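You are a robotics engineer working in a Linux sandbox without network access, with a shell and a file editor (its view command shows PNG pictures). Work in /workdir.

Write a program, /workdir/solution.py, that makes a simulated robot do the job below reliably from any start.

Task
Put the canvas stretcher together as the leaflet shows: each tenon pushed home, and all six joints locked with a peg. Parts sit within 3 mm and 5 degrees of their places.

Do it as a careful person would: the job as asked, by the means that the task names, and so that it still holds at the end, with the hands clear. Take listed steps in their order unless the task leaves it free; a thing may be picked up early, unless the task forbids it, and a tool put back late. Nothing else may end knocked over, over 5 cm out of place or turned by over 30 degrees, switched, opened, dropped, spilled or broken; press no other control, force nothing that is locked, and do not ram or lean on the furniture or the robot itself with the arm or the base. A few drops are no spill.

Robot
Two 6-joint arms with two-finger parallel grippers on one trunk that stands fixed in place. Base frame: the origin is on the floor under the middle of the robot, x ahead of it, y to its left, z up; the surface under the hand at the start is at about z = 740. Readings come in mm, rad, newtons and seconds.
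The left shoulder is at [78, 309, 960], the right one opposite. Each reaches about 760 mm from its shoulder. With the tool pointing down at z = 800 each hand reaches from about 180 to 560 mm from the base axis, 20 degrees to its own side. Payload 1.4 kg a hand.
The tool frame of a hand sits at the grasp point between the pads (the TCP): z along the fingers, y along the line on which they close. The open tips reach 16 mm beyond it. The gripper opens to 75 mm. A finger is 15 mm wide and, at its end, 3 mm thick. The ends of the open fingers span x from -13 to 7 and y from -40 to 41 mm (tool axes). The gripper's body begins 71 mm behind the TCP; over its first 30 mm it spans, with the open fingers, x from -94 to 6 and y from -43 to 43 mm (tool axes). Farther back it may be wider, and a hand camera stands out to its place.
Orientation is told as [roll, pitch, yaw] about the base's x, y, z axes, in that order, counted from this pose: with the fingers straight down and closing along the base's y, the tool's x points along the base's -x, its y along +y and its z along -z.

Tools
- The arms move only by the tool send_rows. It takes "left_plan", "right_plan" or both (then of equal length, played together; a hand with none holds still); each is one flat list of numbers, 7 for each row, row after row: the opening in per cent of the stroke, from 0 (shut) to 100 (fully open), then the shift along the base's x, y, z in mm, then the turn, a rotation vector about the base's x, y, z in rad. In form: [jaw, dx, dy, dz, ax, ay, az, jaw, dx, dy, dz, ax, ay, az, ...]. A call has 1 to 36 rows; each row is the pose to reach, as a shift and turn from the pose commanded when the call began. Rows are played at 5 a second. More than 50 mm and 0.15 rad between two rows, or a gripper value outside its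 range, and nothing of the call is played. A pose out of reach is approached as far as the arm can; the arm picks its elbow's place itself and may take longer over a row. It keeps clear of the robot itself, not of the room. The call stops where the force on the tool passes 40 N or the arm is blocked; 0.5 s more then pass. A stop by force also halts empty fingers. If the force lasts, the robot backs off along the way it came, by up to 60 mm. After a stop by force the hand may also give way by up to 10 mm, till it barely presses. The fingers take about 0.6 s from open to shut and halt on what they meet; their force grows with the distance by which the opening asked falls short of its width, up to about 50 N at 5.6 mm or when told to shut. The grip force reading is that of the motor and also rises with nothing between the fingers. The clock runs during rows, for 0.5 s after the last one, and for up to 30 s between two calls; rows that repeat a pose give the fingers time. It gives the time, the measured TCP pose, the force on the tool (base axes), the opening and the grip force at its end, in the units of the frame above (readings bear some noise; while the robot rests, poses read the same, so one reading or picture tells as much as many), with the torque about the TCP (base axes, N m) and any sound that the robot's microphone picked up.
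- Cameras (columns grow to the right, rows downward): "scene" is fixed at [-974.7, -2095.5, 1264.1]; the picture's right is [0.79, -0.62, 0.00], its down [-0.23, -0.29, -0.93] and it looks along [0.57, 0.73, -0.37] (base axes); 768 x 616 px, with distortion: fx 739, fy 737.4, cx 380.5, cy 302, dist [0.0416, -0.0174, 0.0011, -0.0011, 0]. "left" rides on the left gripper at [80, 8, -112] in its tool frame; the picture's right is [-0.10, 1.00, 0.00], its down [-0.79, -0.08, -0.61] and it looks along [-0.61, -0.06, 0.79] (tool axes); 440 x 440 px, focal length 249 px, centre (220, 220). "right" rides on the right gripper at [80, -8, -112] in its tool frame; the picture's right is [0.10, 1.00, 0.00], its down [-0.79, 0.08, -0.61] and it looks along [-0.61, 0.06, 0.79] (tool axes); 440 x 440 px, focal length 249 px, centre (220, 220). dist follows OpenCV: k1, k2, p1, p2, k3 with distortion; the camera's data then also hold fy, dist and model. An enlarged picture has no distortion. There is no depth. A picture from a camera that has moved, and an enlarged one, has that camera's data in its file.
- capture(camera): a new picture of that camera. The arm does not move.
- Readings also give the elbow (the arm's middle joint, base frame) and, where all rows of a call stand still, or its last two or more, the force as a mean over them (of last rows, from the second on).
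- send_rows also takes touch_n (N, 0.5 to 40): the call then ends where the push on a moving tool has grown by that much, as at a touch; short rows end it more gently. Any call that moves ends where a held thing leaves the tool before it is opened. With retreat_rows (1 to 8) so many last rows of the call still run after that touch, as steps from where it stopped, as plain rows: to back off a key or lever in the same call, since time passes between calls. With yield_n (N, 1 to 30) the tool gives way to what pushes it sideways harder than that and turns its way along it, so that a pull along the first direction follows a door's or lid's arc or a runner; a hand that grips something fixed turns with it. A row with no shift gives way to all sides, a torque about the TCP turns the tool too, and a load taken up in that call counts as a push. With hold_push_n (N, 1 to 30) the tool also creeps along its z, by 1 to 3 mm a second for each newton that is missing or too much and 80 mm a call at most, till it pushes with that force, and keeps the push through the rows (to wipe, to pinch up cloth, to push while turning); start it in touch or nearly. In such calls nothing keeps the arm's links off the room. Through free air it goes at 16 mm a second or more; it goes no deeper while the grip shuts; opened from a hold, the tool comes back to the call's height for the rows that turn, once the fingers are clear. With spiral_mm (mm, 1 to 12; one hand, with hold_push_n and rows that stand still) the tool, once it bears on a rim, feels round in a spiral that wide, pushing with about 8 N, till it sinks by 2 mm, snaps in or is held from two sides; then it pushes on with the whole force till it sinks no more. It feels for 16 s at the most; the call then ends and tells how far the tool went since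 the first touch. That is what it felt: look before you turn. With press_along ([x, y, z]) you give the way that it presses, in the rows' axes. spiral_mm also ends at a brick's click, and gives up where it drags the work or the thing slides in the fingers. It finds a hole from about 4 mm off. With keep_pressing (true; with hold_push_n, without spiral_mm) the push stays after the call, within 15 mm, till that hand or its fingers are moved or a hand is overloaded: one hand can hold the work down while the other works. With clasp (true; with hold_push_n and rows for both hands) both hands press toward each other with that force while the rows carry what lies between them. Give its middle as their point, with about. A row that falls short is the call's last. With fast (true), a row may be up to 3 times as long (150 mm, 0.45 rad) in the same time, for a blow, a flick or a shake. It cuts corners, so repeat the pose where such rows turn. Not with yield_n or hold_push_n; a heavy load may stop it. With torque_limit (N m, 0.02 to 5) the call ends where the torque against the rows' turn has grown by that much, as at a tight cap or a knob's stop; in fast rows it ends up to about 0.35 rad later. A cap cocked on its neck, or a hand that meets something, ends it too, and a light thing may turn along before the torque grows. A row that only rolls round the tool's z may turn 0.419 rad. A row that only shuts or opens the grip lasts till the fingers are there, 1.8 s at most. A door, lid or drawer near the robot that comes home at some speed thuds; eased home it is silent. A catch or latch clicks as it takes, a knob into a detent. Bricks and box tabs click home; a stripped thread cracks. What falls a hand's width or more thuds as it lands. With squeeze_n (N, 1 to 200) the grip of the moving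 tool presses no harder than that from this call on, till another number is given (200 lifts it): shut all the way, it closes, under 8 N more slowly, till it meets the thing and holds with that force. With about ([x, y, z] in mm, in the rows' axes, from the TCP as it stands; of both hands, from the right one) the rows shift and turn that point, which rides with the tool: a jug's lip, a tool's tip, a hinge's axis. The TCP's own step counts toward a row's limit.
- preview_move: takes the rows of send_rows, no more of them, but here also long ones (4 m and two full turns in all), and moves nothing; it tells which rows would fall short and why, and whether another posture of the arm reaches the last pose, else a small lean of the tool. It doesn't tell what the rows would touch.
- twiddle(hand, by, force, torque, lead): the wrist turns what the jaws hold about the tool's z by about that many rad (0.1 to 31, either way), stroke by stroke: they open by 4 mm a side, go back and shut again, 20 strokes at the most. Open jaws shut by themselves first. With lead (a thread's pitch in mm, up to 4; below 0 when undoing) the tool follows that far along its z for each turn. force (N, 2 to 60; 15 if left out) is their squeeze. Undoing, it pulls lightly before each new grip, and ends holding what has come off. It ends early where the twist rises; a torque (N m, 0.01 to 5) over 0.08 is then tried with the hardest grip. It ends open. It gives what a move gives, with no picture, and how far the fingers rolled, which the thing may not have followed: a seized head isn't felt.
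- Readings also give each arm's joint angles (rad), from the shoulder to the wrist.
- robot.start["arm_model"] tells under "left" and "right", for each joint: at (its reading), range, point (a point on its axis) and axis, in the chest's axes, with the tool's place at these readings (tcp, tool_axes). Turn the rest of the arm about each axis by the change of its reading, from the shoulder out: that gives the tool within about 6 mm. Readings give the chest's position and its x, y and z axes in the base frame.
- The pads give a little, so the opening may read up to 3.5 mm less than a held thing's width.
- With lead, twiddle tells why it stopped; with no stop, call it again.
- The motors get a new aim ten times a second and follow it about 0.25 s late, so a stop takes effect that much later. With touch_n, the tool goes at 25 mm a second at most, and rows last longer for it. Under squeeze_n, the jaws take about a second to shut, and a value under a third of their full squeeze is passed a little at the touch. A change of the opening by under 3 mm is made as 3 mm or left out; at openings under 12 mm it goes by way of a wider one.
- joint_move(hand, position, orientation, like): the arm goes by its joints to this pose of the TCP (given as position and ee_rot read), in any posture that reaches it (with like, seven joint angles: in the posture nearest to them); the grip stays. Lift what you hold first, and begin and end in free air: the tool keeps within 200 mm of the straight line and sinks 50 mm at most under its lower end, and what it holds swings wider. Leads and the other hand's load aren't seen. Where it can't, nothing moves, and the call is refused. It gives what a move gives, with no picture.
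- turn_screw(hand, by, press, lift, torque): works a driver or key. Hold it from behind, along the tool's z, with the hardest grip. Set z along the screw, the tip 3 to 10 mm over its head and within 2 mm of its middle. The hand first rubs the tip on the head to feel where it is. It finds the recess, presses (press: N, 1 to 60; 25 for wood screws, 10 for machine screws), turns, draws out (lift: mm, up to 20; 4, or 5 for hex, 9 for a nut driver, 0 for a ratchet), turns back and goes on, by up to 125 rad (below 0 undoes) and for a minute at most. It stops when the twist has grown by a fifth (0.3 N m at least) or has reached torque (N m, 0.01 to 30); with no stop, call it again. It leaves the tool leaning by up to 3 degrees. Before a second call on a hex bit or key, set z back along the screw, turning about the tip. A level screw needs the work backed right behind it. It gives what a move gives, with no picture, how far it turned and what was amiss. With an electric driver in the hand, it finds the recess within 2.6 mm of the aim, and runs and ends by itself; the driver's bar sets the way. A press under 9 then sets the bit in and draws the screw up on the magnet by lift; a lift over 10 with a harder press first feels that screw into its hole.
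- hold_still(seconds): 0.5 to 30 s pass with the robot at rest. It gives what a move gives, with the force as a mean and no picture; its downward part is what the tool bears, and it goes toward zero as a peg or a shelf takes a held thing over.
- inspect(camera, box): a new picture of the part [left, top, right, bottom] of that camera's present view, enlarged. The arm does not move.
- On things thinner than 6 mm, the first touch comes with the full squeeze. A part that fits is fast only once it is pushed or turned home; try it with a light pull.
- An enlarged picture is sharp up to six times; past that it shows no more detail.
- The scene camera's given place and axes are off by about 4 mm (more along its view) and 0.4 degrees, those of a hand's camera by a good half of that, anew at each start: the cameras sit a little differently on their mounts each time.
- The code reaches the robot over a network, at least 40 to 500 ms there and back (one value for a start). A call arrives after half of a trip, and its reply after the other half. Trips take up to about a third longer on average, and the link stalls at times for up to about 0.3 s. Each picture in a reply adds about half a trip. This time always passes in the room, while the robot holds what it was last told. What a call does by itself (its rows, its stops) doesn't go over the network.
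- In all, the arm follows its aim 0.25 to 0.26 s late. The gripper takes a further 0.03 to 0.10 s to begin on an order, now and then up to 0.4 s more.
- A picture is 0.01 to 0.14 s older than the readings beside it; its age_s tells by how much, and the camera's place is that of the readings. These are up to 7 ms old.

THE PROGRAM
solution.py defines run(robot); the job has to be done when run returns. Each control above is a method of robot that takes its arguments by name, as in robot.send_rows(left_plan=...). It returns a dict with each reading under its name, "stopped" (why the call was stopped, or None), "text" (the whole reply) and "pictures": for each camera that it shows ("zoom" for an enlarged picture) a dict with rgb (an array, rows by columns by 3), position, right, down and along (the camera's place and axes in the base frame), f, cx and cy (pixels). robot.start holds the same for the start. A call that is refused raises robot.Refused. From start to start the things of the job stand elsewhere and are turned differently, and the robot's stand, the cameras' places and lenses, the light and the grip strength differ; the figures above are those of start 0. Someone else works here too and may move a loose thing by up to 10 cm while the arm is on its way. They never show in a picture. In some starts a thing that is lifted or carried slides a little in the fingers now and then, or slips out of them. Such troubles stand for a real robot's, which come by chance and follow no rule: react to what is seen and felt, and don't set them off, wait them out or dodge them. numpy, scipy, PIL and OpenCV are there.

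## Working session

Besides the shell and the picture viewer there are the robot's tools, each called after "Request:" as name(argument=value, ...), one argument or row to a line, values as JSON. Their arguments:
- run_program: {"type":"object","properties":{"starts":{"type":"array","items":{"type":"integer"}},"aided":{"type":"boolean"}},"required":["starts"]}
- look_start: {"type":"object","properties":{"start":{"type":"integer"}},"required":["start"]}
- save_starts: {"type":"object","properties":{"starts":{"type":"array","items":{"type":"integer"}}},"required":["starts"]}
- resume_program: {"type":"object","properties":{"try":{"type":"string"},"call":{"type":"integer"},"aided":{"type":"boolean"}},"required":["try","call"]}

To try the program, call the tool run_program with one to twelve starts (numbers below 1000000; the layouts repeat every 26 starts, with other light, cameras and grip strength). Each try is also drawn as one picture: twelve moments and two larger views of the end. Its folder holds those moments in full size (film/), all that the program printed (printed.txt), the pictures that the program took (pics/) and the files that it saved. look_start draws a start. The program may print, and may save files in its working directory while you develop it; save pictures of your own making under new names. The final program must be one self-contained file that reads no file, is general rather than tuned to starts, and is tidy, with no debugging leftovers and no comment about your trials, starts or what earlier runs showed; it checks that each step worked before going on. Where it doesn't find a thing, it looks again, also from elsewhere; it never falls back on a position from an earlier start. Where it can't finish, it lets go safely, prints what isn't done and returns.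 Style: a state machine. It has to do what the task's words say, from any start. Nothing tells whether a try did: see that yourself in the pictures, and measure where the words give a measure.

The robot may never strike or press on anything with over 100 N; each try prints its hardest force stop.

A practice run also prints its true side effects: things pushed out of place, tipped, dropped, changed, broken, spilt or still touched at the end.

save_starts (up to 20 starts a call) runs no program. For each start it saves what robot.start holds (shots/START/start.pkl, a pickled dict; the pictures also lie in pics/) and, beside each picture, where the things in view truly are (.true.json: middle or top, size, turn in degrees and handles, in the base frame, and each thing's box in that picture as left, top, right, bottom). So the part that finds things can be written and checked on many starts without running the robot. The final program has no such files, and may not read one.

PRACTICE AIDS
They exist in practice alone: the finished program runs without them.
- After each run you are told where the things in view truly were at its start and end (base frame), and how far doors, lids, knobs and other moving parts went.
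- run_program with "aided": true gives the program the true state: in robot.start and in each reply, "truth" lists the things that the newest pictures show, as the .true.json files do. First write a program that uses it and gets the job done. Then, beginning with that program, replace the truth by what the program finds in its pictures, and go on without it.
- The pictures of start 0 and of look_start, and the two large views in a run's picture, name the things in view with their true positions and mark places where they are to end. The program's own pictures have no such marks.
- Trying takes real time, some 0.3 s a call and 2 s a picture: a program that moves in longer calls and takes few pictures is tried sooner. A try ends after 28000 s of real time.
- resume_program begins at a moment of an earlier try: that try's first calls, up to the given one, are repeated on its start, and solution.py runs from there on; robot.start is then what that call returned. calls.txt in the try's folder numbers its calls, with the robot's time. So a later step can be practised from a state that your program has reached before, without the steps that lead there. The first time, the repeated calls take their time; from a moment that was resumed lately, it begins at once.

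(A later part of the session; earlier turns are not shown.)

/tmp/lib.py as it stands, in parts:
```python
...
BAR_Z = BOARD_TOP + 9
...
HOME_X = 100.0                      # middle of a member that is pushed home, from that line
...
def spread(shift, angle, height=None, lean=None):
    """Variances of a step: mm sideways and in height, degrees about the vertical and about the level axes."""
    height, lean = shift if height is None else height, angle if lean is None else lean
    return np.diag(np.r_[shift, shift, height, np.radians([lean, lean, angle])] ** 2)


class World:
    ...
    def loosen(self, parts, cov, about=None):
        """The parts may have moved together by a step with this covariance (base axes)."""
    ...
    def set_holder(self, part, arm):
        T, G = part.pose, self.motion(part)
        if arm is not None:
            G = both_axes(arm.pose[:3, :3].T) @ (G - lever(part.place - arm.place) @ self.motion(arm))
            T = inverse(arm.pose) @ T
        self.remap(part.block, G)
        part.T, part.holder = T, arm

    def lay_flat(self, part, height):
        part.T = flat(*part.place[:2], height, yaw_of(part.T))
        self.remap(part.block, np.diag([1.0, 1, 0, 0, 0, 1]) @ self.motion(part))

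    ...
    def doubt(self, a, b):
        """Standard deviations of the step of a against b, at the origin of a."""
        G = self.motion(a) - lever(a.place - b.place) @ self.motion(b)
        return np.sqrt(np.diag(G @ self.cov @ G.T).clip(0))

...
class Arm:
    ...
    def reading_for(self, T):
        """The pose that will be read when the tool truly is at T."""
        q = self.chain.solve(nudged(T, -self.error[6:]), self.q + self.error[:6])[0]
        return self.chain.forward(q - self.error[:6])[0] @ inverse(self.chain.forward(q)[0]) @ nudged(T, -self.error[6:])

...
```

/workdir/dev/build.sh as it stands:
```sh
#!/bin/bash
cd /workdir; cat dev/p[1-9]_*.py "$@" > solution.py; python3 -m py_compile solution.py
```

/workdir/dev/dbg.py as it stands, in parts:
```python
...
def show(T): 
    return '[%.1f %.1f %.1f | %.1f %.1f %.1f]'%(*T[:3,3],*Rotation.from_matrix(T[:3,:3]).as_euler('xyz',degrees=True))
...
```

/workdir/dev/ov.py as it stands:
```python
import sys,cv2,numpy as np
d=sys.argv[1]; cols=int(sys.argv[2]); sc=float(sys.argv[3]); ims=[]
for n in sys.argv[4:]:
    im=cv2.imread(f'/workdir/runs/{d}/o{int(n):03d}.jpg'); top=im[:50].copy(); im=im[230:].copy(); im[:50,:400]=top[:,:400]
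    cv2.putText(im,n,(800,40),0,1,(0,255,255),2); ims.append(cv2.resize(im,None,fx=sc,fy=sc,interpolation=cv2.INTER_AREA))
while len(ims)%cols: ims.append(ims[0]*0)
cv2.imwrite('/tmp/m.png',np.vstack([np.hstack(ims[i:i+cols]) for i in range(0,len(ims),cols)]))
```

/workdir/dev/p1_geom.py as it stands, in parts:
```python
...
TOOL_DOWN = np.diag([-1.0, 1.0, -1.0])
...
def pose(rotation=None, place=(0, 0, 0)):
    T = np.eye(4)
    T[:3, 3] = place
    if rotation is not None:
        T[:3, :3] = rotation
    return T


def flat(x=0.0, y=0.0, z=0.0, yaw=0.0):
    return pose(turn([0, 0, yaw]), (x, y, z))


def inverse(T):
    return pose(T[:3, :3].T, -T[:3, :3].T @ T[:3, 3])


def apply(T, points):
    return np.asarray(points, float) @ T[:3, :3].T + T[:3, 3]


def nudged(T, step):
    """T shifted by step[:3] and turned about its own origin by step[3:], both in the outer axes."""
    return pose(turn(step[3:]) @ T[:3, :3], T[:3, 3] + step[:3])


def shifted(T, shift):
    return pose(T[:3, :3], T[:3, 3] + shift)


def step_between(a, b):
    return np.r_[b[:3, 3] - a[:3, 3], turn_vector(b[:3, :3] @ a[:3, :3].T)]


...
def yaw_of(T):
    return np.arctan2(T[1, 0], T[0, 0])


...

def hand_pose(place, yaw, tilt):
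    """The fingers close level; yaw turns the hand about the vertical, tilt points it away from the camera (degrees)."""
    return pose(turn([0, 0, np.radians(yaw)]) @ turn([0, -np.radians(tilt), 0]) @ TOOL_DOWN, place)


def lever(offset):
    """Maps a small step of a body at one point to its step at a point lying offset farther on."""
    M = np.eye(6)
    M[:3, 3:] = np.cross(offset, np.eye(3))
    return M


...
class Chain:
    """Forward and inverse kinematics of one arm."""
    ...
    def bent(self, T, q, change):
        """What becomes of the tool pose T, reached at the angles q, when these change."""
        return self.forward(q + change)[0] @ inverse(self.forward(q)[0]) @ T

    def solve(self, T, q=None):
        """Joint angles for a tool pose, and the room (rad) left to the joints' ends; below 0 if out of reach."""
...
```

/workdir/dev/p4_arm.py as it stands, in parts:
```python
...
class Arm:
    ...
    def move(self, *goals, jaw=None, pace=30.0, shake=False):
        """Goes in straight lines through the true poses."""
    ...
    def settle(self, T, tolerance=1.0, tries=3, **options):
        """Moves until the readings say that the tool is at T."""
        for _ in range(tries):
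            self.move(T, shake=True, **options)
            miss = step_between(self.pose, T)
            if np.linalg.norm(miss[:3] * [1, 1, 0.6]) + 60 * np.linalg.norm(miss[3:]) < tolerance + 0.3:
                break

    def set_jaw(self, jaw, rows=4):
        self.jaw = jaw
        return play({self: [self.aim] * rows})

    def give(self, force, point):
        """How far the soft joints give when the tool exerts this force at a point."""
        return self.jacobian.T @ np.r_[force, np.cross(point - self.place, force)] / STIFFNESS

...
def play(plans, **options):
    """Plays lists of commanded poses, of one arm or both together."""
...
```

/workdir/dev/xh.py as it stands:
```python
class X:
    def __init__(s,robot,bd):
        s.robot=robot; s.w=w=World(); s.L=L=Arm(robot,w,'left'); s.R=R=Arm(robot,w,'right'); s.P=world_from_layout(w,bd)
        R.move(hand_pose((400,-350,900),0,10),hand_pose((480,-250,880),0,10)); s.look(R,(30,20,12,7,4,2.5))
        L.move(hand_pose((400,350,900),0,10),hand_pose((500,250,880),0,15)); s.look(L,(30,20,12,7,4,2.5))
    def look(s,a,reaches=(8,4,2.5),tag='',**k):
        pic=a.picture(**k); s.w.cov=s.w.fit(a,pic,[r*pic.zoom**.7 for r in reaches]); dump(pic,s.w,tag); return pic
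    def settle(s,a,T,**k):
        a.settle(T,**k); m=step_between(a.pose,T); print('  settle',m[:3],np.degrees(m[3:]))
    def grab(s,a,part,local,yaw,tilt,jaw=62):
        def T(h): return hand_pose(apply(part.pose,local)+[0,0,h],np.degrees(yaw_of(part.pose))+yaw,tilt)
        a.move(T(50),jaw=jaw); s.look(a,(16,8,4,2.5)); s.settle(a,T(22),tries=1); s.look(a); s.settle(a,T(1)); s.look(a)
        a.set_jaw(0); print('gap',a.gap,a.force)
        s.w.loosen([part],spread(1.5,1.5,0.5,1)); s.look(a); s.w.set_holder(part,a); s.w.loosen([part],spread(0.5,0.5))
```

```bash
cd /workdir && head -52 runs/013_start3/printed.txt | cut -c1-220; python3 dev/ov.py 013_start3 3 0.55 9 11 12 14 16 18 20 22 24
```

```text
  pic 1  board:74/1.00 rack:30/0.82 A:11/1.00 s1:85/0.99 s2:97/0.99 p0:15/1.00 p1:13/1.00 p2:12/1.00
  pic 2  board:59/1.00 A:59/0.99 B:104/1.00 br:84/1.00
  pic 3  board:64/1.00 rack:18/0.95 s1:88/1.00 s2:85/1.00 p4:3/1.00 p5:14/1.00
  settle [-0.26  0.96  1.23] [-0.12 -0.17  0.11]
  pic 4  board:56/1.00 rack:14/0.97 s1:93/1.00 s2:80/0.99 p5:14/1.00
  settle [0.28 0.03 0.76] [-0.24  0.02 -0.13]
  pic 5  board:39/1.00 rack:14/1.00 s1:82/1.00 s2:59/0.92 p5:14/1.00
gap 39.3 [-0.6  0.1  0.2]
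  pic 6  board:37/1.00 rack:13/1.00 s1:69/1.00 s2:62/0.93 p5:14/0.99
  pic 7  board:46/1.00 rack:16/0.98 s1:62/1.00 s2:85/0.99 p5:14/1.00
in hand [34.1 -0.3 -10.7 | 179.2 -34.8 -178.9] world [547.5 -166.2 785.6 | -0.3 1.0 -1.6]
room 0.26575771599922293 0.33093981717402277
  pic 8  board:62/1.00 s1:63/0.96
  settle [ 1.23 -0.27  2.08] [ 0.28 -0.41 -0.13]
  pic 9  board:55/1.00 s1:63/1.00
  settle [-0.46 -0.2   0.04] [ 0.04 -0.29 -0.05]
  pic 10  board:56/1.00 s1:63/1.00
rel [136.2 -129.9 0.7 | -0.0 0.3 0.1] [1.75 1.26 0.7  0.02 0.01 0.01]
  pic 11  board:55/1.00 s1:64/1.00
rel [124.3 -130.4 1.0 | 0.1 0.1 -0.0] A [440.2 63.3 761.0 | 0.0 0.0 -1.0] [ 6.   2.7 -0.3]
  pic 12  board:56/1.00 s1:68/1.00
rel [109.0 -130.3 1.3 | 0.1 -0.1 0.1] A [440.2 63.3 761.0 | 0.0 0.0 -1.0] [ 7.5  3.1 -2. ]
  pic 13  board:109/1.00 rack:11/1.00 A:161/1.00 B:10/1.00 s1:13/0.99 s2:20/0.91 p1:5/1.00 p2:7/0.97 p3:4/0.96
  pic 14  board:87/0.77 rack:26/0.42 A:102/0.99 s1:19/1.00 s2:32/0.82 p0:9/0.80 p1:8/0.90 p2:7/1.00 p3:6/0.89 p4:4/1.00
  settle [ 0.47  1.41 -0.45] [0.19 0.23 0.06]
  pic 15  board:86/0.75 rack:31/0.22 A:82/0.90 s1:11/0.59 s2:24/0.95 p0:9/1.00 p1:8/1.00 p2:7/0.89 p3:6/0.97 p4:3/0.72
  settle [-0.18 -0.6   0.82] [-0.08  0.06 -0.09]
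  pic 16  board:87/0.75 rack:36/0.21 A:69/0.93 s1:4/0.68 s2:27/0.87 p0:10/1.00 p1:8/1.00 p2:7/0.88 p3:6/0.66 p4:4/0.63
  pic 17  board:61/1.00 s1:74/0.99
F 2 rel [105.8 -128.6 0.7 | -0.4 0.6 1.0] A [439.8 61.7 761.0 | 0.0 0.0 -1.6]
     left off [7.6 1.5 4.5] [-0.17 -1.55  1.05] F [ 0.  -0.4 -0.9] dq [-2.77 -2.09 -3.64 -8.9   1.03  2.41] tau [ 0.14  0.33  0.11  0.03 -0.09  0.05] bias [0. 0. 0. 0. 0. 0.]
     right off [-4.  -0.4 -0.2] [-0.25  0.74  0.07] F [-0.4 -0.9  0. ] dq [  4.16   9.29   1.57  26.67 -12.26  -1.42] tau [-0.38 -0.06  0.04 -0.03  0.19 -0.02] bias [0. 0. 0. 0. 0. 0.]
  pic 18  board:55/1.00 s1:67/0.99
F 4 rel [103.0 -128.8 0.4 | -0.2 -0.6 1.0] A [439.8 61.7 761.0 | 0.0 0.0 -1.6]
     left off [9.4 0.  6.8] [-0.67 -1.83  1.2 ] F [-2.2 -0.3  0.1] dq [ -7.44  -3.3   -5.6  -20.91  11.41  -0.45] tau [ 0.93  0.15  0.41  0.19 -0.27  0.02] bias [  3.06   0.56   1.44   8.6  -10.87   3.14]
     right off [-2.91 -0.41 -0.4 ] [-0.    0.11  0.11] F [ 3.8  0.3 -1.1] dq [ 11.76  13.1    6.1   75.88 -24.53   1.39] tau [-0.77 -0.13 -0.88 -0.76  0.2   0.07] bias [  0.78  -5.23  12.49 -13.81   1.49   0.76]
  pic 19  board:52/1.00 s1:67/0.99
F 6 rel [99.8 -130.2 0.4 | -0.3 -0.8 0.7] A [439.8 61.7 761.0 | 0.0 0.0 -1.6]
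     left off [ 9.5 -2.2  9.2] [-1.23 -2.07  1.04] F [-3.9  0.4  1.2] dq [-14.4   -1.64 -10.11 -27.73  25.32  -3.45] tau [ 1.26 -0.09  0.68  0.33 -0.34  0.09] bias [  6.66   1.79   4.4   19.62 -21.74   5.09]
     right off [-3.11 -1.69 -0.5 ] [-0.19  0.23 -0.01] F [ 5.1 -0.2 -0.5] dq [ 19.7   16.88  14.58 110.87 -39.23   3.01] tau [-1.36 -0.61 -1.37 -1.    0.4   0.07] bias [  1.43  -5.64  12.79 -14.3    2.72   1.99]
  pic 20  board:58/1.00 s1:75/1.00
F 8 rel [95.8 -131.4 0.2 | -0.3 -0.4 0.7] A [439.8 61.7 761.0 | 0.0 0.0 -1.6]
     left off [ 9.7 -4.3 13. ] [-1.52 -2.36  1.06] F [-4.2  0.   0.3] dq [-24.01   5.24 -11.1  -40.75  34.81  -7.73] tau [ 1.55  0.5   1.09  0.62 -0.53  0.11] bias [  9.46   4.75   6.84  34.36 -31.15   6.41]
     right off [-4.25 -2.98 -1.7 ] [-0.53  0.62 -0.12] F [ 5.5 -0.8 -0.4] dq [ 27.38  17.39  27.   138.6  -55.37   4.38] tau [-1.71 -0.63 -1.38 -0.97  0.45  0.02] bias [  2.76  -6.3   13.85 -16.87   2.8    3.39]
  pic 21  board:51/1.00 s1:67/1.00 s2:4/0.68
F 10 rel [93.6 -131.5 2.3 | 0.0 -0.9 0.8] A [439.8 61.7 761.0 | 0.0 0.0 -1.6]
     left off [10.3 -5.2 14.7] [-1.97 -2.4   1.02] F [-9.1  2.   3.9] dq [-30.65  11.89 -13.86 -48.08  50.31 -13.  ] tau [ 2.59 -0.59  1.56  0.77 -0.64  0.16] bias [ 10.61  11.14  10.7   47.53 -42.26   6.83]
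     right off [-2.19 -3.09 -0.3 ] [-0.24  0.05 -0.05] F [10.5 -0.3 -1.2] dq [ 37.52  21.38  35.51 183.89 -68.26   9.3 ] tau [-2.55 -1.08 -2.73 -1.96  0.69 -0.02] bias [  4.78 -10.33  20.46 -25.93   1.81   5.16]
  pic 22  board:52/0.96 s1:67/0.97 s2:5/0.64
F 12 rel [92.3 -131.1 3.7 | -0.2 -1.1 0.8] A [439.8 61.7 761.0 | 0.0 0.0 -1.6]
     left off [10.5 -4.9 14.5] [-1.82 -2.36  0.75] F [-10.1   1.9   6.3] dq [-36.34  16.81 -16.01 -59.28  67.94 -12.33] tau [ 3.01 -1.59  1.09  0.58 -0.76  0.2 ] bias [ 12.47  19.01  14.28  62.51 -51.07   6.28]
     right off [-1.29 -2.75  0.3 ] [-0.43 -0.06 -0.06] F [11.1 -2.3 -1. ] dq [ 44.68  24.38  46.91 219.69 -86.32  12.89] tau [-3.54 -1.11 -2.66 -1.89  0.93 -0.22] bias [  6.96  -8.66  16.75 -24.66   1.32   7.61]
```

View /tmp/m.png

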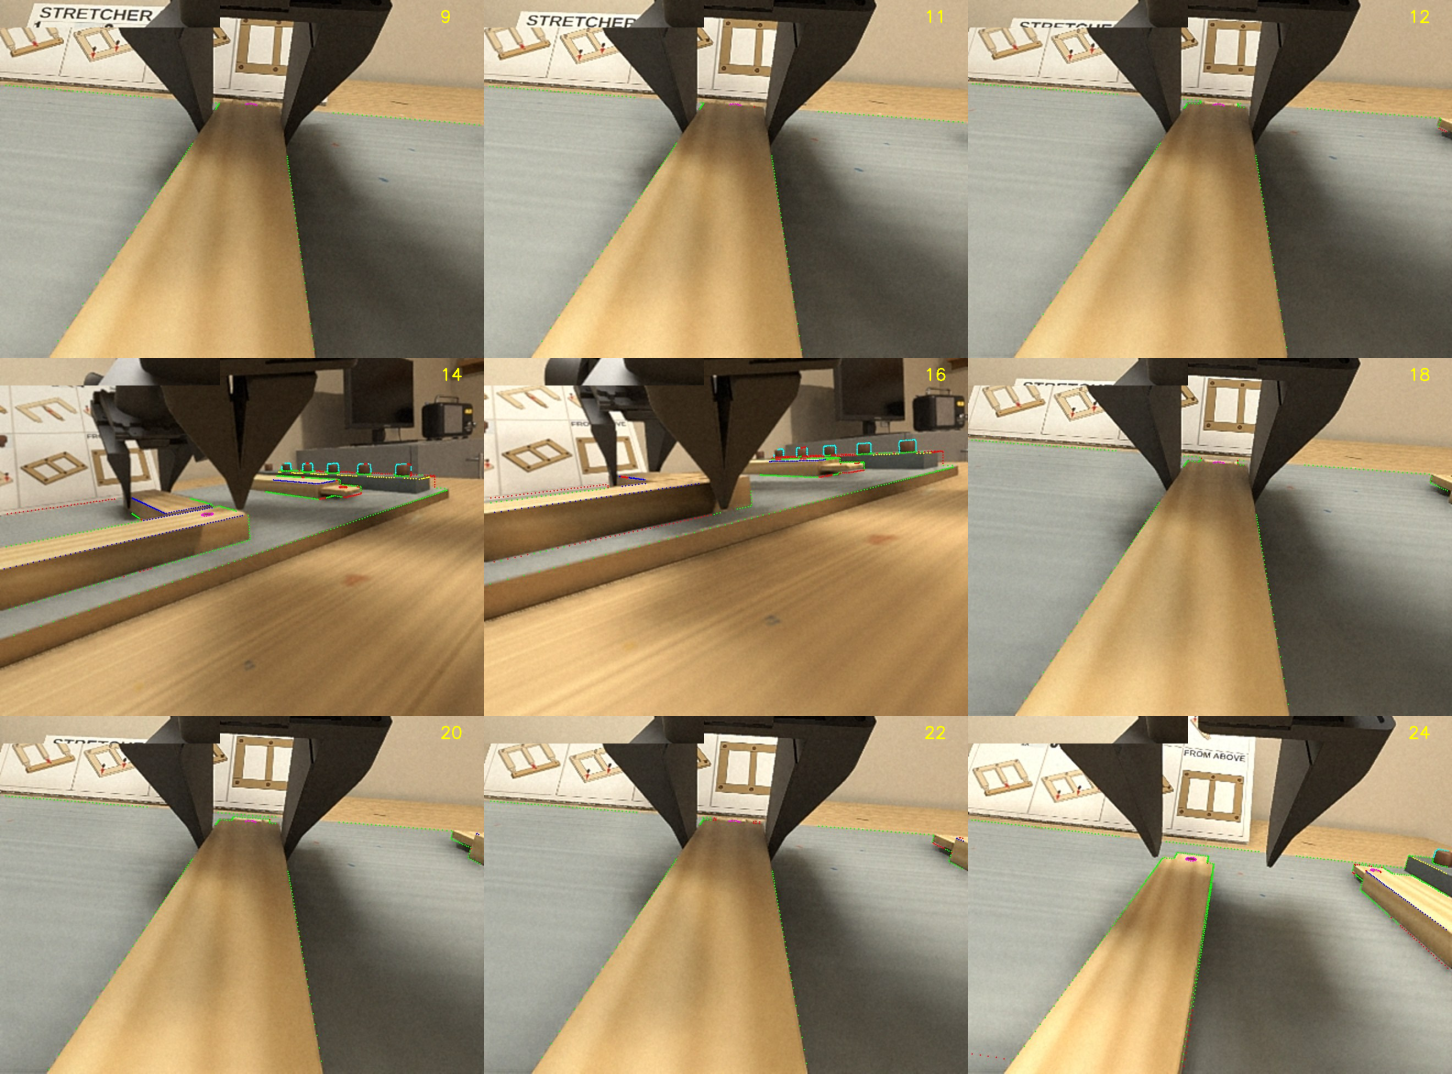

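```bash
cd /workdir && cat > dev/x3.py <<'EOF'
def ramp(x,a,n,pt,Fs,extra=(0,0,0),rows=5):
    goal=a.read; bias=np.zeros(6); n=np.array(n,float)
    for F in Fs:
        miss=step_between(a.read,goal); goal=shifted(goal,-n*(miss[:3]@n))
        q=a.chain.solve(goal,a.q)[0]; bias+=0.5*(q-a.q); dq=a.give(F*(n+extra),apply(a.pose,pt))+bias
        st=step_between(a.aim,a.chain.bent(goal,q,dq)); aim=nudged(a.aim,st)
        r=play({a:[nudged(a.aim,st*min(1,(i+1)/rows)) for i in range(rows+2)]})
        m=step_between(goal,a.read); lag=step_between(a.read,aim)
        print(' F',F,'read',a.read[:3,3],'off',m[:3],np.degrees(m[3:]),'F',a.force,'dq',(1000*(q+dq-a.q)).round(),'lag %.0f mm %.2f rad'%(np.linalg.norm(lag[:3]),np.linalg.norm(lag[3:])))
        if r['stopped']: goal=a.read; bias*=0
    st=step_between(a.aim,goal); play({a:[nudged(a.aim,st*(i+1)/10) for i in range(10)]})
def run(robot):
    x=X(robot,(555,61,-1)); w,L,R,P=x.w,x.L,x.R,x.P; K=P['rack']
    print('down'); T=hand_pose((520,-60,770),20,20); R.move(shifted(T,(0,0,40)),jaw=0); x.look(R,(16,8,4,2.5)); R.move(shifted(T,(0,0,-6)))
    ramp(x,R,(0,0,-1),(5,0,16),range(4,37,4))
    R.move(shifted(R.pose,(0,0,80)))
    print('grip rack'); T=hand_pose(apply(K.pose,(-52,0,10.5)),-1,15); R.move(shifted(T,(0,0,70)),jaw=60); x.look(R,(16,8,4,2.5)); x.settle(R,shifted(T,(0,0,30))); x.look(R); x.settle(R,T); R.set_jaw(0); print(R.gap)
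    ramp(x,R,(-1,0,0),(-3,0,6),range(3,31,3))
    print('side'); ramp(x,R,(0,-1,0),(-3,0,6),range(4,33,4))
    R.set_jaw(60); R.move(shifted(R.pose,(0,0,80)))
EOF
sed -i 's/notes = reply\["text"\].split("chest axes")\[1\].split("\\n")\[1:\]/notes = [t for t in reply["text"].split("chest axes")[1].split("\\n")[1:] if not t.startswith("stops so")]/' dev/p4_arm.py; grep -n "notes =" dev/p4_arm.py
dev/build.sh dev/dbg.py dev/xh.py dev/x3.py
```

```text
126:        notes = [t for t in reply["text"].split("chest axes")[1].split("\n")[1:] if not t.startswith("stops so")]
```

Request:
run_program(
  starts=[3],
)

```text
start 3: the program ran to its end; ended at 94 s after 48 calls; force stops 1, the hardest at 43 N; side effects: none; picture: runs/014_start3/film.png
truly, at the start (base frame, mm): long stretcher bar middle [440.0, 63.0, 761.0], turned -91.0 degrees; long stretcher bar middle [559.0, 316.0, 761.0], turned 179.0 degrees; short stretcher bar middle [551.0, -164.0, 761.0], turned -91.0 degrees; short stretcher bar middle [549.0, -249.0, 761.0], turned -91.0 degrees; narrow cross brace middle [561.0, 406.0, 761.0], turned -91.0 degrees; locking peg middle [423.0, -327.0, 768.0], turned -91.0 degrees; locking peg middle [473.0, -328.0, 768.0], turned -91.0 degrees; locking peg middle [523.0, -329.0, 768.0], turned -91.0 degrees; locking peg middle [573.0, -330.0, 768.0], turned -91.0 degrees; locking peg middle [623.0, -330.0, 768.0], turned -91.0 degrees; locking peg middle [673.0, -331.0, 768.0], turned -91.0 degrees
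truly, at the end (base frame, mm): long stretcher bar middle [320.0, -138.0, 761.0], turned -101.0 degrees; long stretcher bar middle [480.0, 91.0, 761.0], turned 169.0 degrees; short stretcher bar middle [392.0, -381.0, 761.0], turned -101.0 degrees; short stretcher bar middle [376.0, -464.0, 761.0], turned -101.0 degrees; narrow cross brace middle [497.0, 180.0, 761.0], turned -101.0 degrees; locking peg middle [238.0, -520.0, 768.0], turned -101.0 degrees; locking peg middle [288.0, -529.0, 768.0], turned -101.0 degrees; locking peg middle [337.0, -538.0, 768.0], turned -101.0 degrees; locking peg middle [386.0, -548.0, 768.0], turned -101.0 degrees; locking peg middle [435.0, -557.0, 768.0], turned -101.0 degrees; locking peg middle [484.0, -566.0, 768.0], turned -100.0 degrees; stretcher work board middle [433.0, -160.0, 755.0], turned -101.0 degrees; stretcher leaflet middle [870.0, 60.0, 873.0], turned -90.0 degrees
 45. 202.   4. -11.] lag 71 mm 0.27 rad
 F 12 read [ 474.  -328.2  767.2] off [-20.4   0.9  -0.2] [ 0.07  3.38 -1.72] F [6.1 1.3 2.8] dq [ -5.  36.  43. 233.  -0. -36.] lag 81 mm 0.31 rad
 F 15 read [ 432.  -327.4  766.8] off [-42.    1.7  -0.6] [ 0.31  6.58 -3.77] F [11.1  2.9  5.7] dq [ -3.  43.  58. 225.  -7. -85.] lag 86 mm 0.33 rad
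 F 18 read [ 373.3 -325.9  766.4] off [-58.7   3.2  -1. ] [ 0.61  6.57 -5.16] F [10.7  0.9  8.7] dq [  -1.   51.   75.  243.   -9. -142.] lag 100 mm 0.39 rad
 F 21 read [ 303.4 -322.8  766. ] off [-69.9   6.3  -1.4] [ 1.44  4.92 -5.26] F [10.9  2.5 17.4] dq [   2.   67.   97.  280.    5. -189.] lag 122 mm 0.48 rad
 F 24 read [ 302.3 -322.6  765.5] off [-1.1  6.5 -1.9] [ 1.37  2.74 -4.83] F [16.1  3.  15.8] dq [ -30. -123.  420.  247.   11. -262.] lag 224 mm 0.58 rad
 F 27 read [ 302.3 -322.6  765.5] off [ 0.   6.5 -1.9] [ 1.37  2.74 -4.83] F [13.9  2.7 14.8] dq [ -36. -137.  464.  293.   15. -311.] lag 250 mm 0.67 rad
 F 30 read [ 302.2 -322.6  765.5] off [-0.1  6.5 -1.9] [ 1.37  2.74 -4.83] F [14.7  3.3 14.8] dq [ -42. -149.  503.  341.   19. -361.] lag 275 mm 0.75 rad
   !! ['stopped in row 10 (right hand): the force on the tool passed its limit at 43 N (the readings are from after the stop); the commanded pose is now the measured one']
side
 F 4 read [ 307.1 -323.2  769.6] off [-0.4 -2.1 -0.2] [-0.21 -0.13 -0.17] F [-0.2  2.   2.6] dq [ -6.   1.  -6.  -6.  65. -13.] lag 13 mm 0.07 rad
 F 8 read [ 307.2 -324.   769.6] off [-0.3 -0.8 -0.2] [-0.46 -0.19 -0.17] F [-1.5  8.1  2.9] dq [-26.   3. -13. -12. 128. -38.] lag 30 mm 0.13 rad
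 F 12 read [ 310.3 -329.   769.4] off [ 2.8 -5.  -0.4] [-0.71 -0.54  0.11] F [0.  9.6 2.6] dq [-30.  -2.  -9. -17. 189. -42.] lag 42 mm 0.19 rad
 F 16 read [ 316.4 -346.   769.1] off [  8.9 -17.   -0.7] [-2.16 -2.04  1.06] F [-0.4  6.4  1.7] dq [-24.  -3.  -8.  -2. 232. -21.] lag 46 mm 0.23 rad
 F 20 read [ 318.1 -374.3  768.9] off [ 10.6 -28.3  -0.9] [-3.28 -2.99  1.88] F [-0.9  8.6  0.9] dq [-26.  -0. -19.  10. 272.  -2.] lag 53 mm 0.27 rad
 F 24 read [ 318.9 -416.2  769.5] off [ 11.4 -41.9  -0.3] [-5.09 -2.5   2.4 ] F [ 1.1  8.7 -0.4] dq [-40. -11. -20. -20. 287.   9.] lag 61 mm 0.30 rad
 F 28 read [ 312.  -481.3  770.7] off [  4.5 -65.1   0.9] [-6.98 -2.65  2.73] F [-0.1  7.8 -3.6] dq [-31. -12. -45. -53. 289.  44.] lag 66 mm 0.33 rad
 F 32 read [ 309.3 -579.1  773.3] off [  1.8 -97.8   3.5] [-10.45  -2.84   3.01] F [-0.3  8.4 -2.5] dq [ -36.  -32.  -57. -119.  248.   68.] lag 80 mm 0.35 rad
```

```bash
cd /workdir && head -30 runs/014_start3/printed.txt | cut -c1-220
```

```text
  pic 1  board:74/1.00 rack:30/0.82 A:11/1.00 s1:85/0.99 s2:97/0.99 p0:15/1.00 p1:13/1.00 p2:12/1.00
  pic 2  board:58/1.00 A:59/0.99 B:104/1.00 br:85/1.00
down
  pic 3  board:41/1.00 A:92/1.00 B:7/1.00 s1:84/1.00
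 F 4 read [527.5 -60.1 767.7] off [-0.5 -0.1 -0.4] [0.01 0.13 0.19] F [-0.3  0.8  3.1] dq [ 0. 25. 13. 15.  2.  3.] lag 21 mm 0.05 rad
 F 8 read [527.  -60.1 766.9] off [-1.  -0.1 -0.8] [0.02 0.25 0.04] F [0.2 0.6 8.4] dq [ 0. 50. 27. 29.  3.  1.] lag 41 mm 0.11 rad
 F 12 read [526.6 -60.6 765.9] off [-1.4 -0.6 -1. ] [-0.23  0.46 -0.02] F [-1.9 -0.5 12.3] dq [-0. 71. 47. 34.  2.  0.] lag 61 mm 0.15 rad
 F 16 read [526.2 -60.9 765.5] off [-1.8 -0.9 -0.4] [-0.19  0.36  0.04] F [-0.1  0.  15.9] dq [ -0. 101.  55.  47.   1.   1.] lag 82 mm 0.20 rad
 F 20 read [525.4 -60.9 764.6] off [-2.6 -0.9 -0.9] [-0.03  0.23  0.08] F [ 0.6 -0.9 20.8] dq [ -0. 133.  53.  71.   2.   2.] lag 101 mm 0.26 rad
 F 24 read [523.5 -62.  762.6] off [-4.5 -2.  -2. ] [-0.53  1.09  0.02] F [-1.7 -0.9 25. ] dq [ -0. 151.  77.  65.   2.   1.] lag 118 mm 0.29 rad
 F 28 read [522.  -62.2 758.5] off [-6.  -2.2 -4.1] [-0.67  1.46 -0.04] F [-0.6 -0.7 28.3] dq [ -1. 172.  92.  54.   2.  -1.] lag 132 mm 0.32 rad
 F 32 read [521.2 -62.9 756.1] off [-6.8 -2.9 -2.4] [-0.95  1.91 -0.13] F [-2.9 -1.7 32.6] dq [ -2. 193. 120.  26.   1.  -3.] lag 150 mm 0.34 rad
 F 36 read [520.8 -63.4 755.2] off [-7.2 -3.4 -0.9] [-0.61  1.3  -0.09] F [-3.7 -1.1 37.9] dq [ -1. 233. 108.  32.   1.  -3.] lag 167 mm 0.37 rad
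grip rack
  pic 4  board:72/1.00 rack:34/0.74 s1:68/0.99 s2:90/0.98 p0:12/1.00 p1:14/1.00 p2:14/1.00 p3:12/1.00 p4:10/1.00 p5:9/1.00
  settle [-0.18 -0.16 -0.13] [ 0.08  0.01 -0.28]
  pic 5  board:44/1.00 rack:34/0.84 s1:45/0.99 s2:88/0.98 p0:27/1.00 p1:16/1.00 p2:15/1.00 p3:13/1.00 p4:11/1.00 p5:6/1.00
  settle [-0.61 -0.78 -0.54] [-0.05  0.16 -0.11]
36.0
 F 3 read [ 501.3 -328.4  767.1] off [-1.7  0.7 -0.3] [-0.11  0.52 -0.03] F [2.9 0.4 0.8] dq [-3.  5. 17. 65.  0. -2.] lag 24 mm 0.09 rad
 F 6 read [ 499.5 -329.2  767. ] off [-1.8 -0.1 -0.4] [ 0.    0.29 -0.11] F [ 7.3 -0.7  0.1] dq [ -3.  12.  31. 139.   4.  -3.] lag 49 mm 0.18 rad
 F 9 read [ 494.4 -329.3  766.6] off [-5.1 -0.2 -0.8] [-0.05  0.92 -0.53] F [8.9 0.6 0.3] dq [ -4.  18.  45. 202.   4. -11.] lag 71 mm 0.27 rad
 F 12 read [ 474.  -328.2  767.2] off [-20.4   0.9  -0.2] [ 0.07  3.38 -1.72] F [6.1 1.3 2.8] dq [ -5.  36.  43. 233.  -0. -36.] lag 81 mm 0.31 rad
 F 15 read [ 432.  -327.4  766.8] off [-42.    1.7  -0.6] [ 0.31  6.58 -3.77] F [11.1  2.9  5.7] dq [ -3.  43.  58. 225.  -7. -85.] lag 86 mm 0.33 rad
 F 18 read [ 373.3 -325.9  766.4] off [-58.7   3.2  -1. ] [ 0.61  6.57 -5.16] F [10.7  0.9  8.7] dq [  -1.   51.   75.  243.   -9. -142.] lag 100 mm 0.39 rad
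 F 21 read [ 303.4 -322.8  766. ] off [-69.9   6.3  -1.4] [ 1.44  4.92 -5.26] F [10.9  2.5 17.4] dq [   2.   67.   97.  280.    5. -189.] lag 122 mm 0.48 rad
 F 24 read [ 302.3 -322.6  765.5] off [-1.1  6.5 -1.9] [ 1.37  2.74 -4.83] F [16.1  3.  15.8] dq [ -30. -123.  420.  247.   11. -262.] lag 224 mm 0.58 rad
 F 27 read [ 302.3 -322.6  765.5] off [ 0.   6.5 -1.9] [ 1.37  2.74 -4.83] F [13.9  2.7 14.8] dq [ -36. -137.  464.  293.   15. -311.] lag 250 mm 0.67 rad
 F 30 read [ 302.2 -322.6  765.5] off [-0.1  6.5 -1.9] [ 1.37  2.74 -4.83] F [14.7  3.3 14.8] dq [ -42. -149.  503.  341.   19. -361.] lag 275 mm 0.75 rad
   !! ['stopped in row 10 (right hand): the force on the tool passed its limit at 43 N (the readings are from after the stop); the commanded pose is now the measured one']
```

```bash
cd /workdir && python3 - <<'EOF'
s=open('dev/p1_geom.py').read()
a=s.index("def hand_pose"); b=s.index("def lever")
s=s[:a]+'''def hand_pose(place, yaw, tilt, lean=0.0):
    """Yaw turns the hand about the vertical, tilt points it away from its camera, lean to its left (degrees)."""
    return pose(Rotation.from_euler("ZXY", [yaw, lean, -tilt], degrees=True).as_matrix() @ TOOL_DOWN, place)


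'''+s[b:]
open('dev/p1_geom.py','w').write(s)
EOF
cat dev/p[1-9]_*.py > /tmp/lib.py && python3 - <<'EOF'
import sys,pickle; sys.path.insert(0,'/tmp')
from lib import *
np.set_printoptions(precision=2,suppress=True,linewidth=170)
st=pickle.load(open('/workdir/shots/3/start.pkl','rb'))
c=Chain(st,'left')
for y in (-130,-70,0,130):
  for yaw,tilt,lean in ((-90,18,50),(-90,30,50),(-90,18,35),(-70,25,45),(-60,30,40)):
    q,r=c.solve(hand_pose((400,y,769),yaw,tilt,lean)); print(y,yaw,tilt,lean,q,'%.2f'%r)
EOF
cat > dev/x3.py <<'EOF'
def run(robot):
    x=X(robot,(555,61,-1)); w,L,R,P=x.w,x.L,x.R,x.P; A=P['A']; s=P['s1']
    x.grab(R,s,(-10,0,10.5),0,22)
    R.move(shifted(R.pose,(0,0,30))); x.look(R); print('in hand',show(s.T),'world',show(s.pose))
    def goal(d,z=0.5): return A.pose@flat(HOME_X+d,-130,z)@inverse(s.T)
    def back(d,h): return hand_pose(apply(A.pose,(-20-14.9-d,-130,8+h)),np.degrees(yaw_of(A.pose))-90,18,50)
    R.move(goal(40,20)); x.look(R)
    L.move(hand_pose((380,100,880),-40,20),jaw=0); x.look(L,(20,12,7,4,2.5)); L.move(back(20,60)); x.look(L,(20,12,7,4,2.5)); x.settle(L,back(15,20),tries=1); x.look(L)
    x.settle(R,goal(36)); x.look(R); print('rel',show(inverse(A.pose)@s.pose),w.doubt(s,A))
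    x.settle(L,back(5,0)); x.look(L); print('rel',show(inverse(A.pose)@s.pose),w.doubt(s,A))
    for d in (20,4):
        R.move(goal(d),pace=4); w.loosen([A],spread(3,1.5,0,0)); w.loosen([s],spread(0.3,0.3)); x.look(R); x.look(L); print('rel',show(inverse(A.pose)@s.pose),'A',show(A.pose),R.force)
    goals={L:L.reading_for(back(0,0)),R:R.reading_for(goal(0))}
    L.move(back(-3,0),pace=3)
    n=A.pose[:3,0]; bias={L:np.zeros(6),R:np.zeros(6)}; dirs={L:n,R:-n}
    cq={}; both=True
    for F in (1.5,3,4.5,6,8,10,12,14,16,19,22,25):
        plans={}
        for a in goals:
            miss=step_between(a.read,goals[a]); miss[:3]-=n*(miss[:3]@n)*(a is R)
            q=a.chain.solve(goals[a],a.q)[0]; bias[a]+=0.4*np.linalg.solve(a.jacobian,miss)
            pt=apply(a.pose,(-1,0,15)) if a is L else apply(a.pose,(-3,0,6))
            dq=a.give(F*dirs[a],pt)+bias[a]; aim=a.chain.bent(goals[a],q,dq); cq[a]=q+dq
            st=step_between(a.aim,aim); plans[a]=[nudged(a.aim,st*min(1,(i+1)/5)) for i in range(8)]
        r=play(plans); w.loosen([A],spread(3,1.5,1,1)); w.loosen([s],spread(0.5,0.5))
        for a in goals: w.cov[a.block,a.block]+=np.diag([0]*6+[1,1,1,1e-4,1e-4,1e-4])
        x.look(R,(10,5,2.5)); x.look(L,(10,5,2.5))
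        print('F',F,'rel',show(inverse(A.pose)@s.pose),'A',show(A.pose),'tip',apply(inverse(A.pose)@L.pose,(0,0,16)))
        for a in goals:
            m=step_between(goals[a],a.read)
            print('    ',a.side,'off',m[:3],np.degrees(m[3:]),'F',a.force,'dq',(1000*(cq[a]-a.q)).round(),'bias',(1000*bias[a]).round())
        if max(np.linalg.norm(step_between(goals[a],a.read)[:3]) for a in goals)>25: break
    play({a:[nudged(a.aim,step_between(a.aim,goals[a])*(i+1)/12) for i in range(12)] for a in goals})
    L.move(shifted(L.pose,(-20,0,60)))
    R.set_jaw(60); w.set_holder(s,None); w.lay_flat(s,BAR_Z); w.lay_flat(A,BAR_Z); w.loosen([s],spread(2,1,0,0)); w.loosen([A],spread(2,1,0,0))
    R.move(shifted(R.pose,(-50,0,50))); x.look(R,(16,8,4,2.5)); print('rel',show(inverse(A.pose)@s.pose))
    x.look(R,centre=apply(A.pose,(10,-130,9)),zoom=4); print('rel',show(inverse(A.pose)@s.pose))
EOF
dev/build.sh dev/dbg.py dev/xh.py dev/x3.py
```

```text
-130 -90 18 50 [ 1.11  0.97  1.62 -0.22  2.11 -0.83] 0.99
-130 -90 30 50 [ 1.07  0.91  1.83 -0.54  1.92 -0.93] 1.00
-130 -90 18 35 [ 1.05  0.95  1.46  0.12  1.9  -0.72] 0.91
-130 -70 25 45 [ 1.11  1.02  1.43  0.04  2.2  -0.51] 0.88
-130 -60 30 40 [ 1.1   1.03  1.37  0.13  2.19 -0.34] 0.82
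-70 -90 18 50 [ 1.05  0.84  1.92 -0.42  2.07 -0.89] 1.04
-70 -90 30 50 [ 0.99  0.81  2.09 -0.71  1.86 -0.98] 0.83
-70 -90 18 35 [ 0.98  0.8   1.78 -0.06  1.86 -0.78] 1.23
-70 -70 25 45 [ 1.05  0.87  1.77 -0.18  2.17 -0.57] 0.94
-70 -60 30 40 [ 1.04  0.86  1.72 -0.09  2.16 -0.4 ] 0.95
0 -90 18 50 [ 0.95  0.73  2.22 -0.64  2.   -0.96] 0.84
0 -90 30 50 [ 0.88  0.72  2.35 -0.9   1.76 -1.04] 0.64
0 -90 18 35 [ 0.88  0.65  2.08 -0.24  1.79 -0.87] 0.98
0 -70 25 45 [ 0.96  0.73  2.09 -0.4   2.11 -0.65] 0.97
0 -60 30 40 [ 0.95  0.72  2.05 -0.32  2.1  -0.49] 1.01
130 -90 18 50 [ 0.66  0.62  2.64 -1.01  1.77 -1.16] 0.42
130 -90 30 50 [ 0.53  0.66  2.71 -1.2   1.48 -1.24] 0.34
130 -90 18 35 [ 0.59  0.46  2.49 -0.48  1.62 -1.1 ] 0.57
130 -70 25 45 [ 0.7   0.57  2.54 -0.79  1.92 -0.86] 0.51
130 -60 30 40 [ 0.69  0.54  2.51 -0.69  1.92 -0.7 ] 0.55
```

Request:
run_program(
  starts=[3],
)

```text
start 3: the program ran to its end; ended at 90 s after 77 calls; force stops 0; side effects: none; picture: runs/015_start3/film.png
truly, at the start (base frame, mm): long stretcher bar middle [440.0, 63.0, 761.0], turned -91.0 degrees; long stretcher bar middle [559.0, 316.0, 761.0], turned 179.0 degrees; short stretcher bar middle [551.0, -164.0, 761.0], turned -91.0 degrees; short stretcher bar middle [549.0, -249.0, 761.0], turned -91.0 degrees; narrow cross brace middle [561.0, 406.0, 761.0], turned -91.0 degrees; locking peg middle [423.0, -327.0, 768.0], turned -91.0 degrees; locking peg middle [473.0, -328.0, 768.0], turned -91.0 degrees; locking peg middle [523.0, -329.0, 768.0], turned -91.0 degrees; locking peg middle [573.0, -330.0, 768.0], turned -91.0 degrees; locking peg middle [623.0, -330.0, 768.0], turned -91.0 degrees; locking peg middle [673.0, -331.0, 768.0], turned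 -91.0 degrees
truly, at the end (base frame, mm): long stretcher bar middle [470.0, 68.0, 761.0], turned -90.0 degrees; long stretcher bar middle [559.0, 316.0, 761.0], turned 179.0 degrees; short stretcher bar middle [587.0, -63.0, 761.0], turned -91.0 degrees; short stretcher bar middle [549.0, -249.0, 761.0], turned -91.0 degrees; narrow cross brace middle [561.0, 406.0, 761.0], turned -91.0 degrees; locking peg middle [423.0, -327.0, 768.0], turned -91.0 degrees; locking peg middle [473.0, -328.0, 768.0], turned -91.0 degrees; locking peg middle [523.0, -329.0, 768.0], turned -91.0 degrees; locking peg middle [573.0, -330.0, 768.0], turned -91.0 degrees; locking peg middle [623.0, -330.0, 768.0], turned -91.0 degrees; locking peg middle [673.0, -331.0, 768.0], turned -91.0 degrees; stretcher work board middle [555.0, 61.0, 755.0], turned -91.0 degrees; stretcher leaflet middle [870.0, 60.0, 873.0], turned -90.0 degrees; small cup painting middle [565.0, -130.0, 420.0], turned -90.0 degrees; black study brush middle [315.0, -120.0, 371.0], turned -90.0 degrees; thumb nut middle [395.0, -90.0, 363.0], turned -90.0 degrees
.3 -1.  -0.1] dq [  46.   22.   50.  256. -106.    4.] bias [ 10. -35.  56. -58.  10.   8.]
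  pic 34  board:48/1.00 A:56/1.00 s1:63/1.00 s2:28/0.94
  pic 35  board:36/0.97 rack:15/0.97 A:81/1.00 s1:47/0.89 s2:40/0.68 p2:3/0.99 p3:3/0.99 p4:6/0.87 p5:6/1.00
F 16 rel [99.6 -130.5 -2.1 | -0.5 0.8 -0.3] A [434.7 59.6 762.8 | 0.1 -1.3 -2.0] tip [ -22.93 -132.27   -0.18]
     left off [2.44 2.03 2.3 ] [ 0.06 -0.65  0.81] F [-14.    2.1   0.8] dq [ -56.  -13.  -38. -131.   85.  -43.] bias [ 14.   7.   1.  10. -23.   1.]
     right off [-11.07  -1.57  -1.13] [-0.4   0.67  0.14] F [12.4 -2.2 -2. ] dq [  53.   25.   59.  293. -123.    6.] bias [ 11. -39.  64. -67.  11.  10.]
  pic 36  board:48/1.00 A:56/1.00 s1:62/1.00 s2:28/0.93
  pic 37  board:36/0.97 rack:17/0.96 A:81/1.00 s1:47/0.92 s2:41/0.71 p2:3/1.00 p4:6/0.87 p5:6/0.98
F 19 rel [99.5 -130.5 -2.1 | -0.5 0.8 -0.3] A [434.7 59.4 762.8 | 0.1 -1.3 -2.0] tip [ -22.91 -132.29   -0.24]
     left off [2.54 2.03 2.3 ] [ 0.17 -0.68  0.7 ] F [-13.9   2.4   1. ] dq [ -68.  -17.  -45. -156.  102.  -48.] bias [ 15.   7.   1.  11. -29.   1.]
     right off [-11.07  -1.57  -1.13] [-0.4   0.67  0.14] F [12.4 -2.5 -0.2] dq [  63.   27.   77.  350. -147.    9.] bias [ 13. -44.  71. -75.  11.  12.]
  pic 38  board:48/1.00 A:56/1.00 s1:62/1.00 s2:28/0.93
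  pic 39  board:36/0.95 rack:14/0.98 A:81/1.00 s1:47/0.89 s2:40/0.64 p2:3/1.00 p4:6/0.83 p5:6/1.00
F 22 rel [99.4 -130.5 -2.1 | -0.5 0.8 -0.3] A [434.7 59.3 762.8 | 0.1 -1.3 -2.0] tip [ -22.87 -132.35   -0.26]
     left off [2.74 2.13 2.4 ] [ 0.17 -0.68  0.81] F [-14.2   1.2   0.6] dq [ -81.  -21.  -51. -184.  117.  -57.] bias [ 16.   8.   2.  12. -35.   2.]
     right off [-11.07  -1.57  -1.13] [-0.4   0.67  0.14] F [12.1 -2.3 -1.1] dq [  73.   29.   95.  406. -172.   11.] bias [ 14. -48.  78. -82.  12.  15.]
  pic 40  board:48/1.00 A:56/1.00 s1:62/1.00 s2:28/0.96
  pic 41  board:36/0.95 rack:14/0.99 A:81/1.00 s1:47/0.91 s2:40/0.74 p4:6/0.79 p5:6/1.00
F 25 rel [99.3 -130.5 -2.1 | -0.5 0.8 -0.4] A [434.7 59.2 762.9 | 0.1 -1.4 -1.9] tip [ -22.91 -132.36   -0.21]
     left off [2.94 2.23 2.8 ] [ 0.06 -0.65  0.81] F [-13.8   0.6  -0.1] dq [ -92.  -22.  -59. -210.  135.  -65.] bias [ 17.   8.   2.  12. -42.   2.]
     right off [-11.17  -1.47  -0.93] [-0.35  0.56  0.16] F [14.5 -1.4 -1. ] dq [  84.   34.  109.  466. -196.   14.] bias [ 15. -52.  85. -90.  12.  17.]
  pic 42  board:76/1.00 s1:66/1.00
rel [169.8 -115.8 0.0 | 0.0 0.0 1.2]
  pic 43  
rel [169.8 -115.8 0.0 | 0.0 0.0 1.2]
```

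```bash
cd /workdir && grep -v "^  pic" runs/015_start3/printed.txt | head -40 | cut -c1-220
```

```text
  settle [ 0.03 -0.02  0.15] [ 0.02 -0.04  0.16]
  settle [ 0.35 -0.3  -0.22] [-0.   -0.07 -0.26]
gap 39.3 [-1.3 -0.6 -0.4]
in hand [-5.6 -1.1 14.6 | 179.6 -22.1 -179.5] world [546.7 -165.5 784.3 | -0.5 1.3 -1.0]
  settle [ 0.62 -0.7   0.86] [ 0.13  0.08 -0.05]
  settle [ 0.06 -1.    0.38] [-0.1  -0.16  0.05]
rel [135.9 -128.8 -0.1 | 0.1 0.1 0.0] [0.83 0.76 0.43 0.01 0.   0.  ]
  settle [ 0.12 -0.35  0.02] [-0.03  0.21  0.11]
rel [135.8 -128.7 -0.4 | 0.1 -0.1 -0.0] [0.78 0.67 0.33 0.   0.   0.  ]
rel [129.0 -128.0 0.6 | 0.4 -0.7 0.9] A [438.5 62.1 761.0 | -0.0 -0.0 -1.8] [-3.5 -1.1  0. ]
rel [108.6 -130.2 -0.1 | 0.3 0.1 -0.1] A [437.4 61.4 761.0 | -0.0 -0.0 -1.9] [1.2 0.9 0.5]
F 1.5 rel [100.1 -130.2 -1.7 | -0.1 0.8 0.0] A [439.0 61.0 761.8 | -0.4 -0.2 -2.2] tip [ -21.95 -132.56   -2.59]
     left off [3.14 1.83 0.6 ] [ 0.07 -0.24  0.45] F [ 0.3 -1.2 -1.7] dq [ -0.  -6.   2. -14.   6.  -1.] bias [ 0. -2.  3. -1. -2.  0.]
     right off [-0.87 -1.17 -0.53] [-0.24  0.56  0.2 ] F [-0.8 -0.3 -1.3] dq [ 7. -2. 13. 20. -8.  4.] bias [ 1.  1. -3.  3.  2. -1.]
F 3 rel [99.9 -130.4 -1.7 | -0.4 0.8 -0.2] A [438.5 61.5 761.8 | -0.4 -0.3 -2.3] tip [ -22.25 -133.39   -0.06]
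     left off [2.94 1.13 2.5 ] [-0.27 -0.55  0.58] F [-2.1  0.8  0.4] dq [ -7.  -6.  -3. -21.  11.  -6.] bias [ 3. -3.  4. -1. -4.  1.]
     right off [-2.47 -0.57 -0.73] [-0.4   0.67  0.03] F [ 0.8 -0.3 -0.5] dq [ 10.  -1.  22.  44. -23.   1.] bias [ 2. -3.  4. -4.  3.  2.]
F 4.5 rel [99.9 -130.6 -1.8 | -0.5 0.8 -0.3] A [438.0 61.6 761.8 | -0.2 -0.5 -2.3] tip [ -22.51 -132.82    0.57]
     left off [2.84 1.53 2.3 ] [-0.31 -0.48  0.4 ] F [-2.7 -0.2 -0.7] dq [-11.  -5. -10. -28.  23.  -8.] bias [ 4. -2.  4.  2. -7.  1.]
     right off [-4.07 -0.67 -1.43] [-0.24  0.67 -0.03] F [5.3 0.4 0.3] dq [ 14.   4.  21.  76. -33.  -0.] bias [  2.  -8.  14. -14.   3.   2.]
F 6 rel [100.0 -130.6 -2.0 | -0.3 0.9 -0.3] A [437.5 61.3 761.8 | -0.2 -0.5 -2.3] tip [ -22.63 -132.69    0.49]
     left off [2.34 1.43 2.2 ] [-0.29 -0.42  0.51] F [-3.7 -0.2 -1.7] dq [-17.  -6. -14. -41.  32. -14.] bias [ 6. -1.  3.  6. -9.  2.]
     right off [-5.77 -1.47 -1.93] [-0.13  0.84  0.01] F [ 4.5 -1.  -1.6] dq [ 21.   8.  22. 106. -41.   1.] bias [  3. -13.  22. -22.   4.   3.]
F 8 rel [100.0 -130.6 -2.2 | -0.4 1.0 -0.3] A [437.0 61.5 762.0 | -0.2 -0.7 -2.3] tip [ -22.75 -132.52    0.52]
     left off [2.64 1.73 2.4 ] [-0.2  -0.33  0.43] F [-6.1 -0.4  1. ] dq [-23.  -6. -20. -59.  47. -18.] bias [  8.   0.   2.   9. -11.   2.]
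     right off [-6.97 -1.17 -1.53] [-0.13  0.84  0.01] F [ 6.9 -1.  -0.1] dq [ 27.  11.  29. 143. -56.   1.] bias [  5. -19.  30. -30.   6.   4.]
F 10 rel [99.8 -130.6 -2.3 | -0.6 1.0 -0.3] A [435.8 60.4 762.3 | -0.1 -0.9 -2.3] tip [ -23.11 -132.      0.41]
     left off [1.64 1.63 2.3 ] [-0.2  -0.33  0.54] F [-8.   1.2  0.6] dq [-32.  -7. -26. -77.  58. -27.] bias [ 10.   2.   1.  10. -13.   3.]
     right off [-9.17 -1.87 -1.53] [-0.34  0.85 -0.06] F [10.8 -0.5 -0.1] dq [ 33.  19.  29. 183. -74.  -0.] bias [  7. -24.  39. -39.   8.   5.]
F 12 rel [99.8 -130.6 -2.3 | -0.7 1.0 -0.4] A [435.4 59.9 762.6 | 0.0 -1.0 -2.1] tip [ -23.26 -131.79    0.29]
     left off [2.04 1.73 2.3 ] [ 0.03 -0.35  0.53] F [-11.1   1.4   0.4] dq [-39.  -8. -30. -98.  70. -31.] bias [ 11.   4.   0.  12. -16.   2.]
     right off [-9.87 -1.87 -1.43] [-0.4   0.85  0.03] F [10.8 -1.3  0.1] dq [ 39.  20.  41. 218. -90.   2.] bias [  8. -29.  48. -49.   9.   6.]
F 14 rel [99.7 -130.5 -2.1 | -0.6 0.9 -0.3] A [434.9 59.7 762.7 | 0.0 -1.1 -2.0] tip [ -23.06 -132.17   -0.09]
     left off [2.14 1.83 2.3 ] [ 0.02 -0.4   0.66] F [-12.5   2.    0.7] dq [ -47.  -10.  -34. -117.   80.  -38.] bias [ 13.   5.   0.  11. -19.   2.]
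     right off [-10.47  -1.57  -1.43] [-0.4   0.73  0.14] F [13.3 -1.  -0.1] dq [  46.   22.   50.  256. -106.    4.] bias [ 10. -35.  56. -58.  10.   8.]
F 16 rel [99.6 -130.5 -2.1 | -0.5 0.8 -0.3] A [434.7 59.6 762.8 | 0.1 -1.3 -2.0] tip [ -22.93 -132.27   -0.18]
     left off [2.44 2.03 2.3 ] [ 0.06 -0.65  0.81] F [-14.    2.1   0.8] dq [ -56.  -13.  -38. -131.   85.  -43.] bias [ 14.   7.   1.  10. -23.   1.]
     right off [-11.07  -1.57  -1.13] [-0.4   0.67  0.14] F [12.4 -2.2 -2. ] dq [  53.   25.   59.  293. -123.    6.] bias [ 11. -39.  64. -67.  11.  10.]
F 19 rel [99.5 -130.5 -2.1 | -0.5 0.8 -0.3] A [434.7 59.4 762.8 | 0.1 -1.3 -2.0] tip [ -22.91 -132.29   -0.24]
     left off [2.54 2.03 2.3 ] [ 0.17 -0.68  0.7 ] F [-13.9   2.4   1. ] dq [ -68.  -17.  -45. -156.  102.  -48.] bias [ 15.   7.   1.  11. -29.   1.]
```

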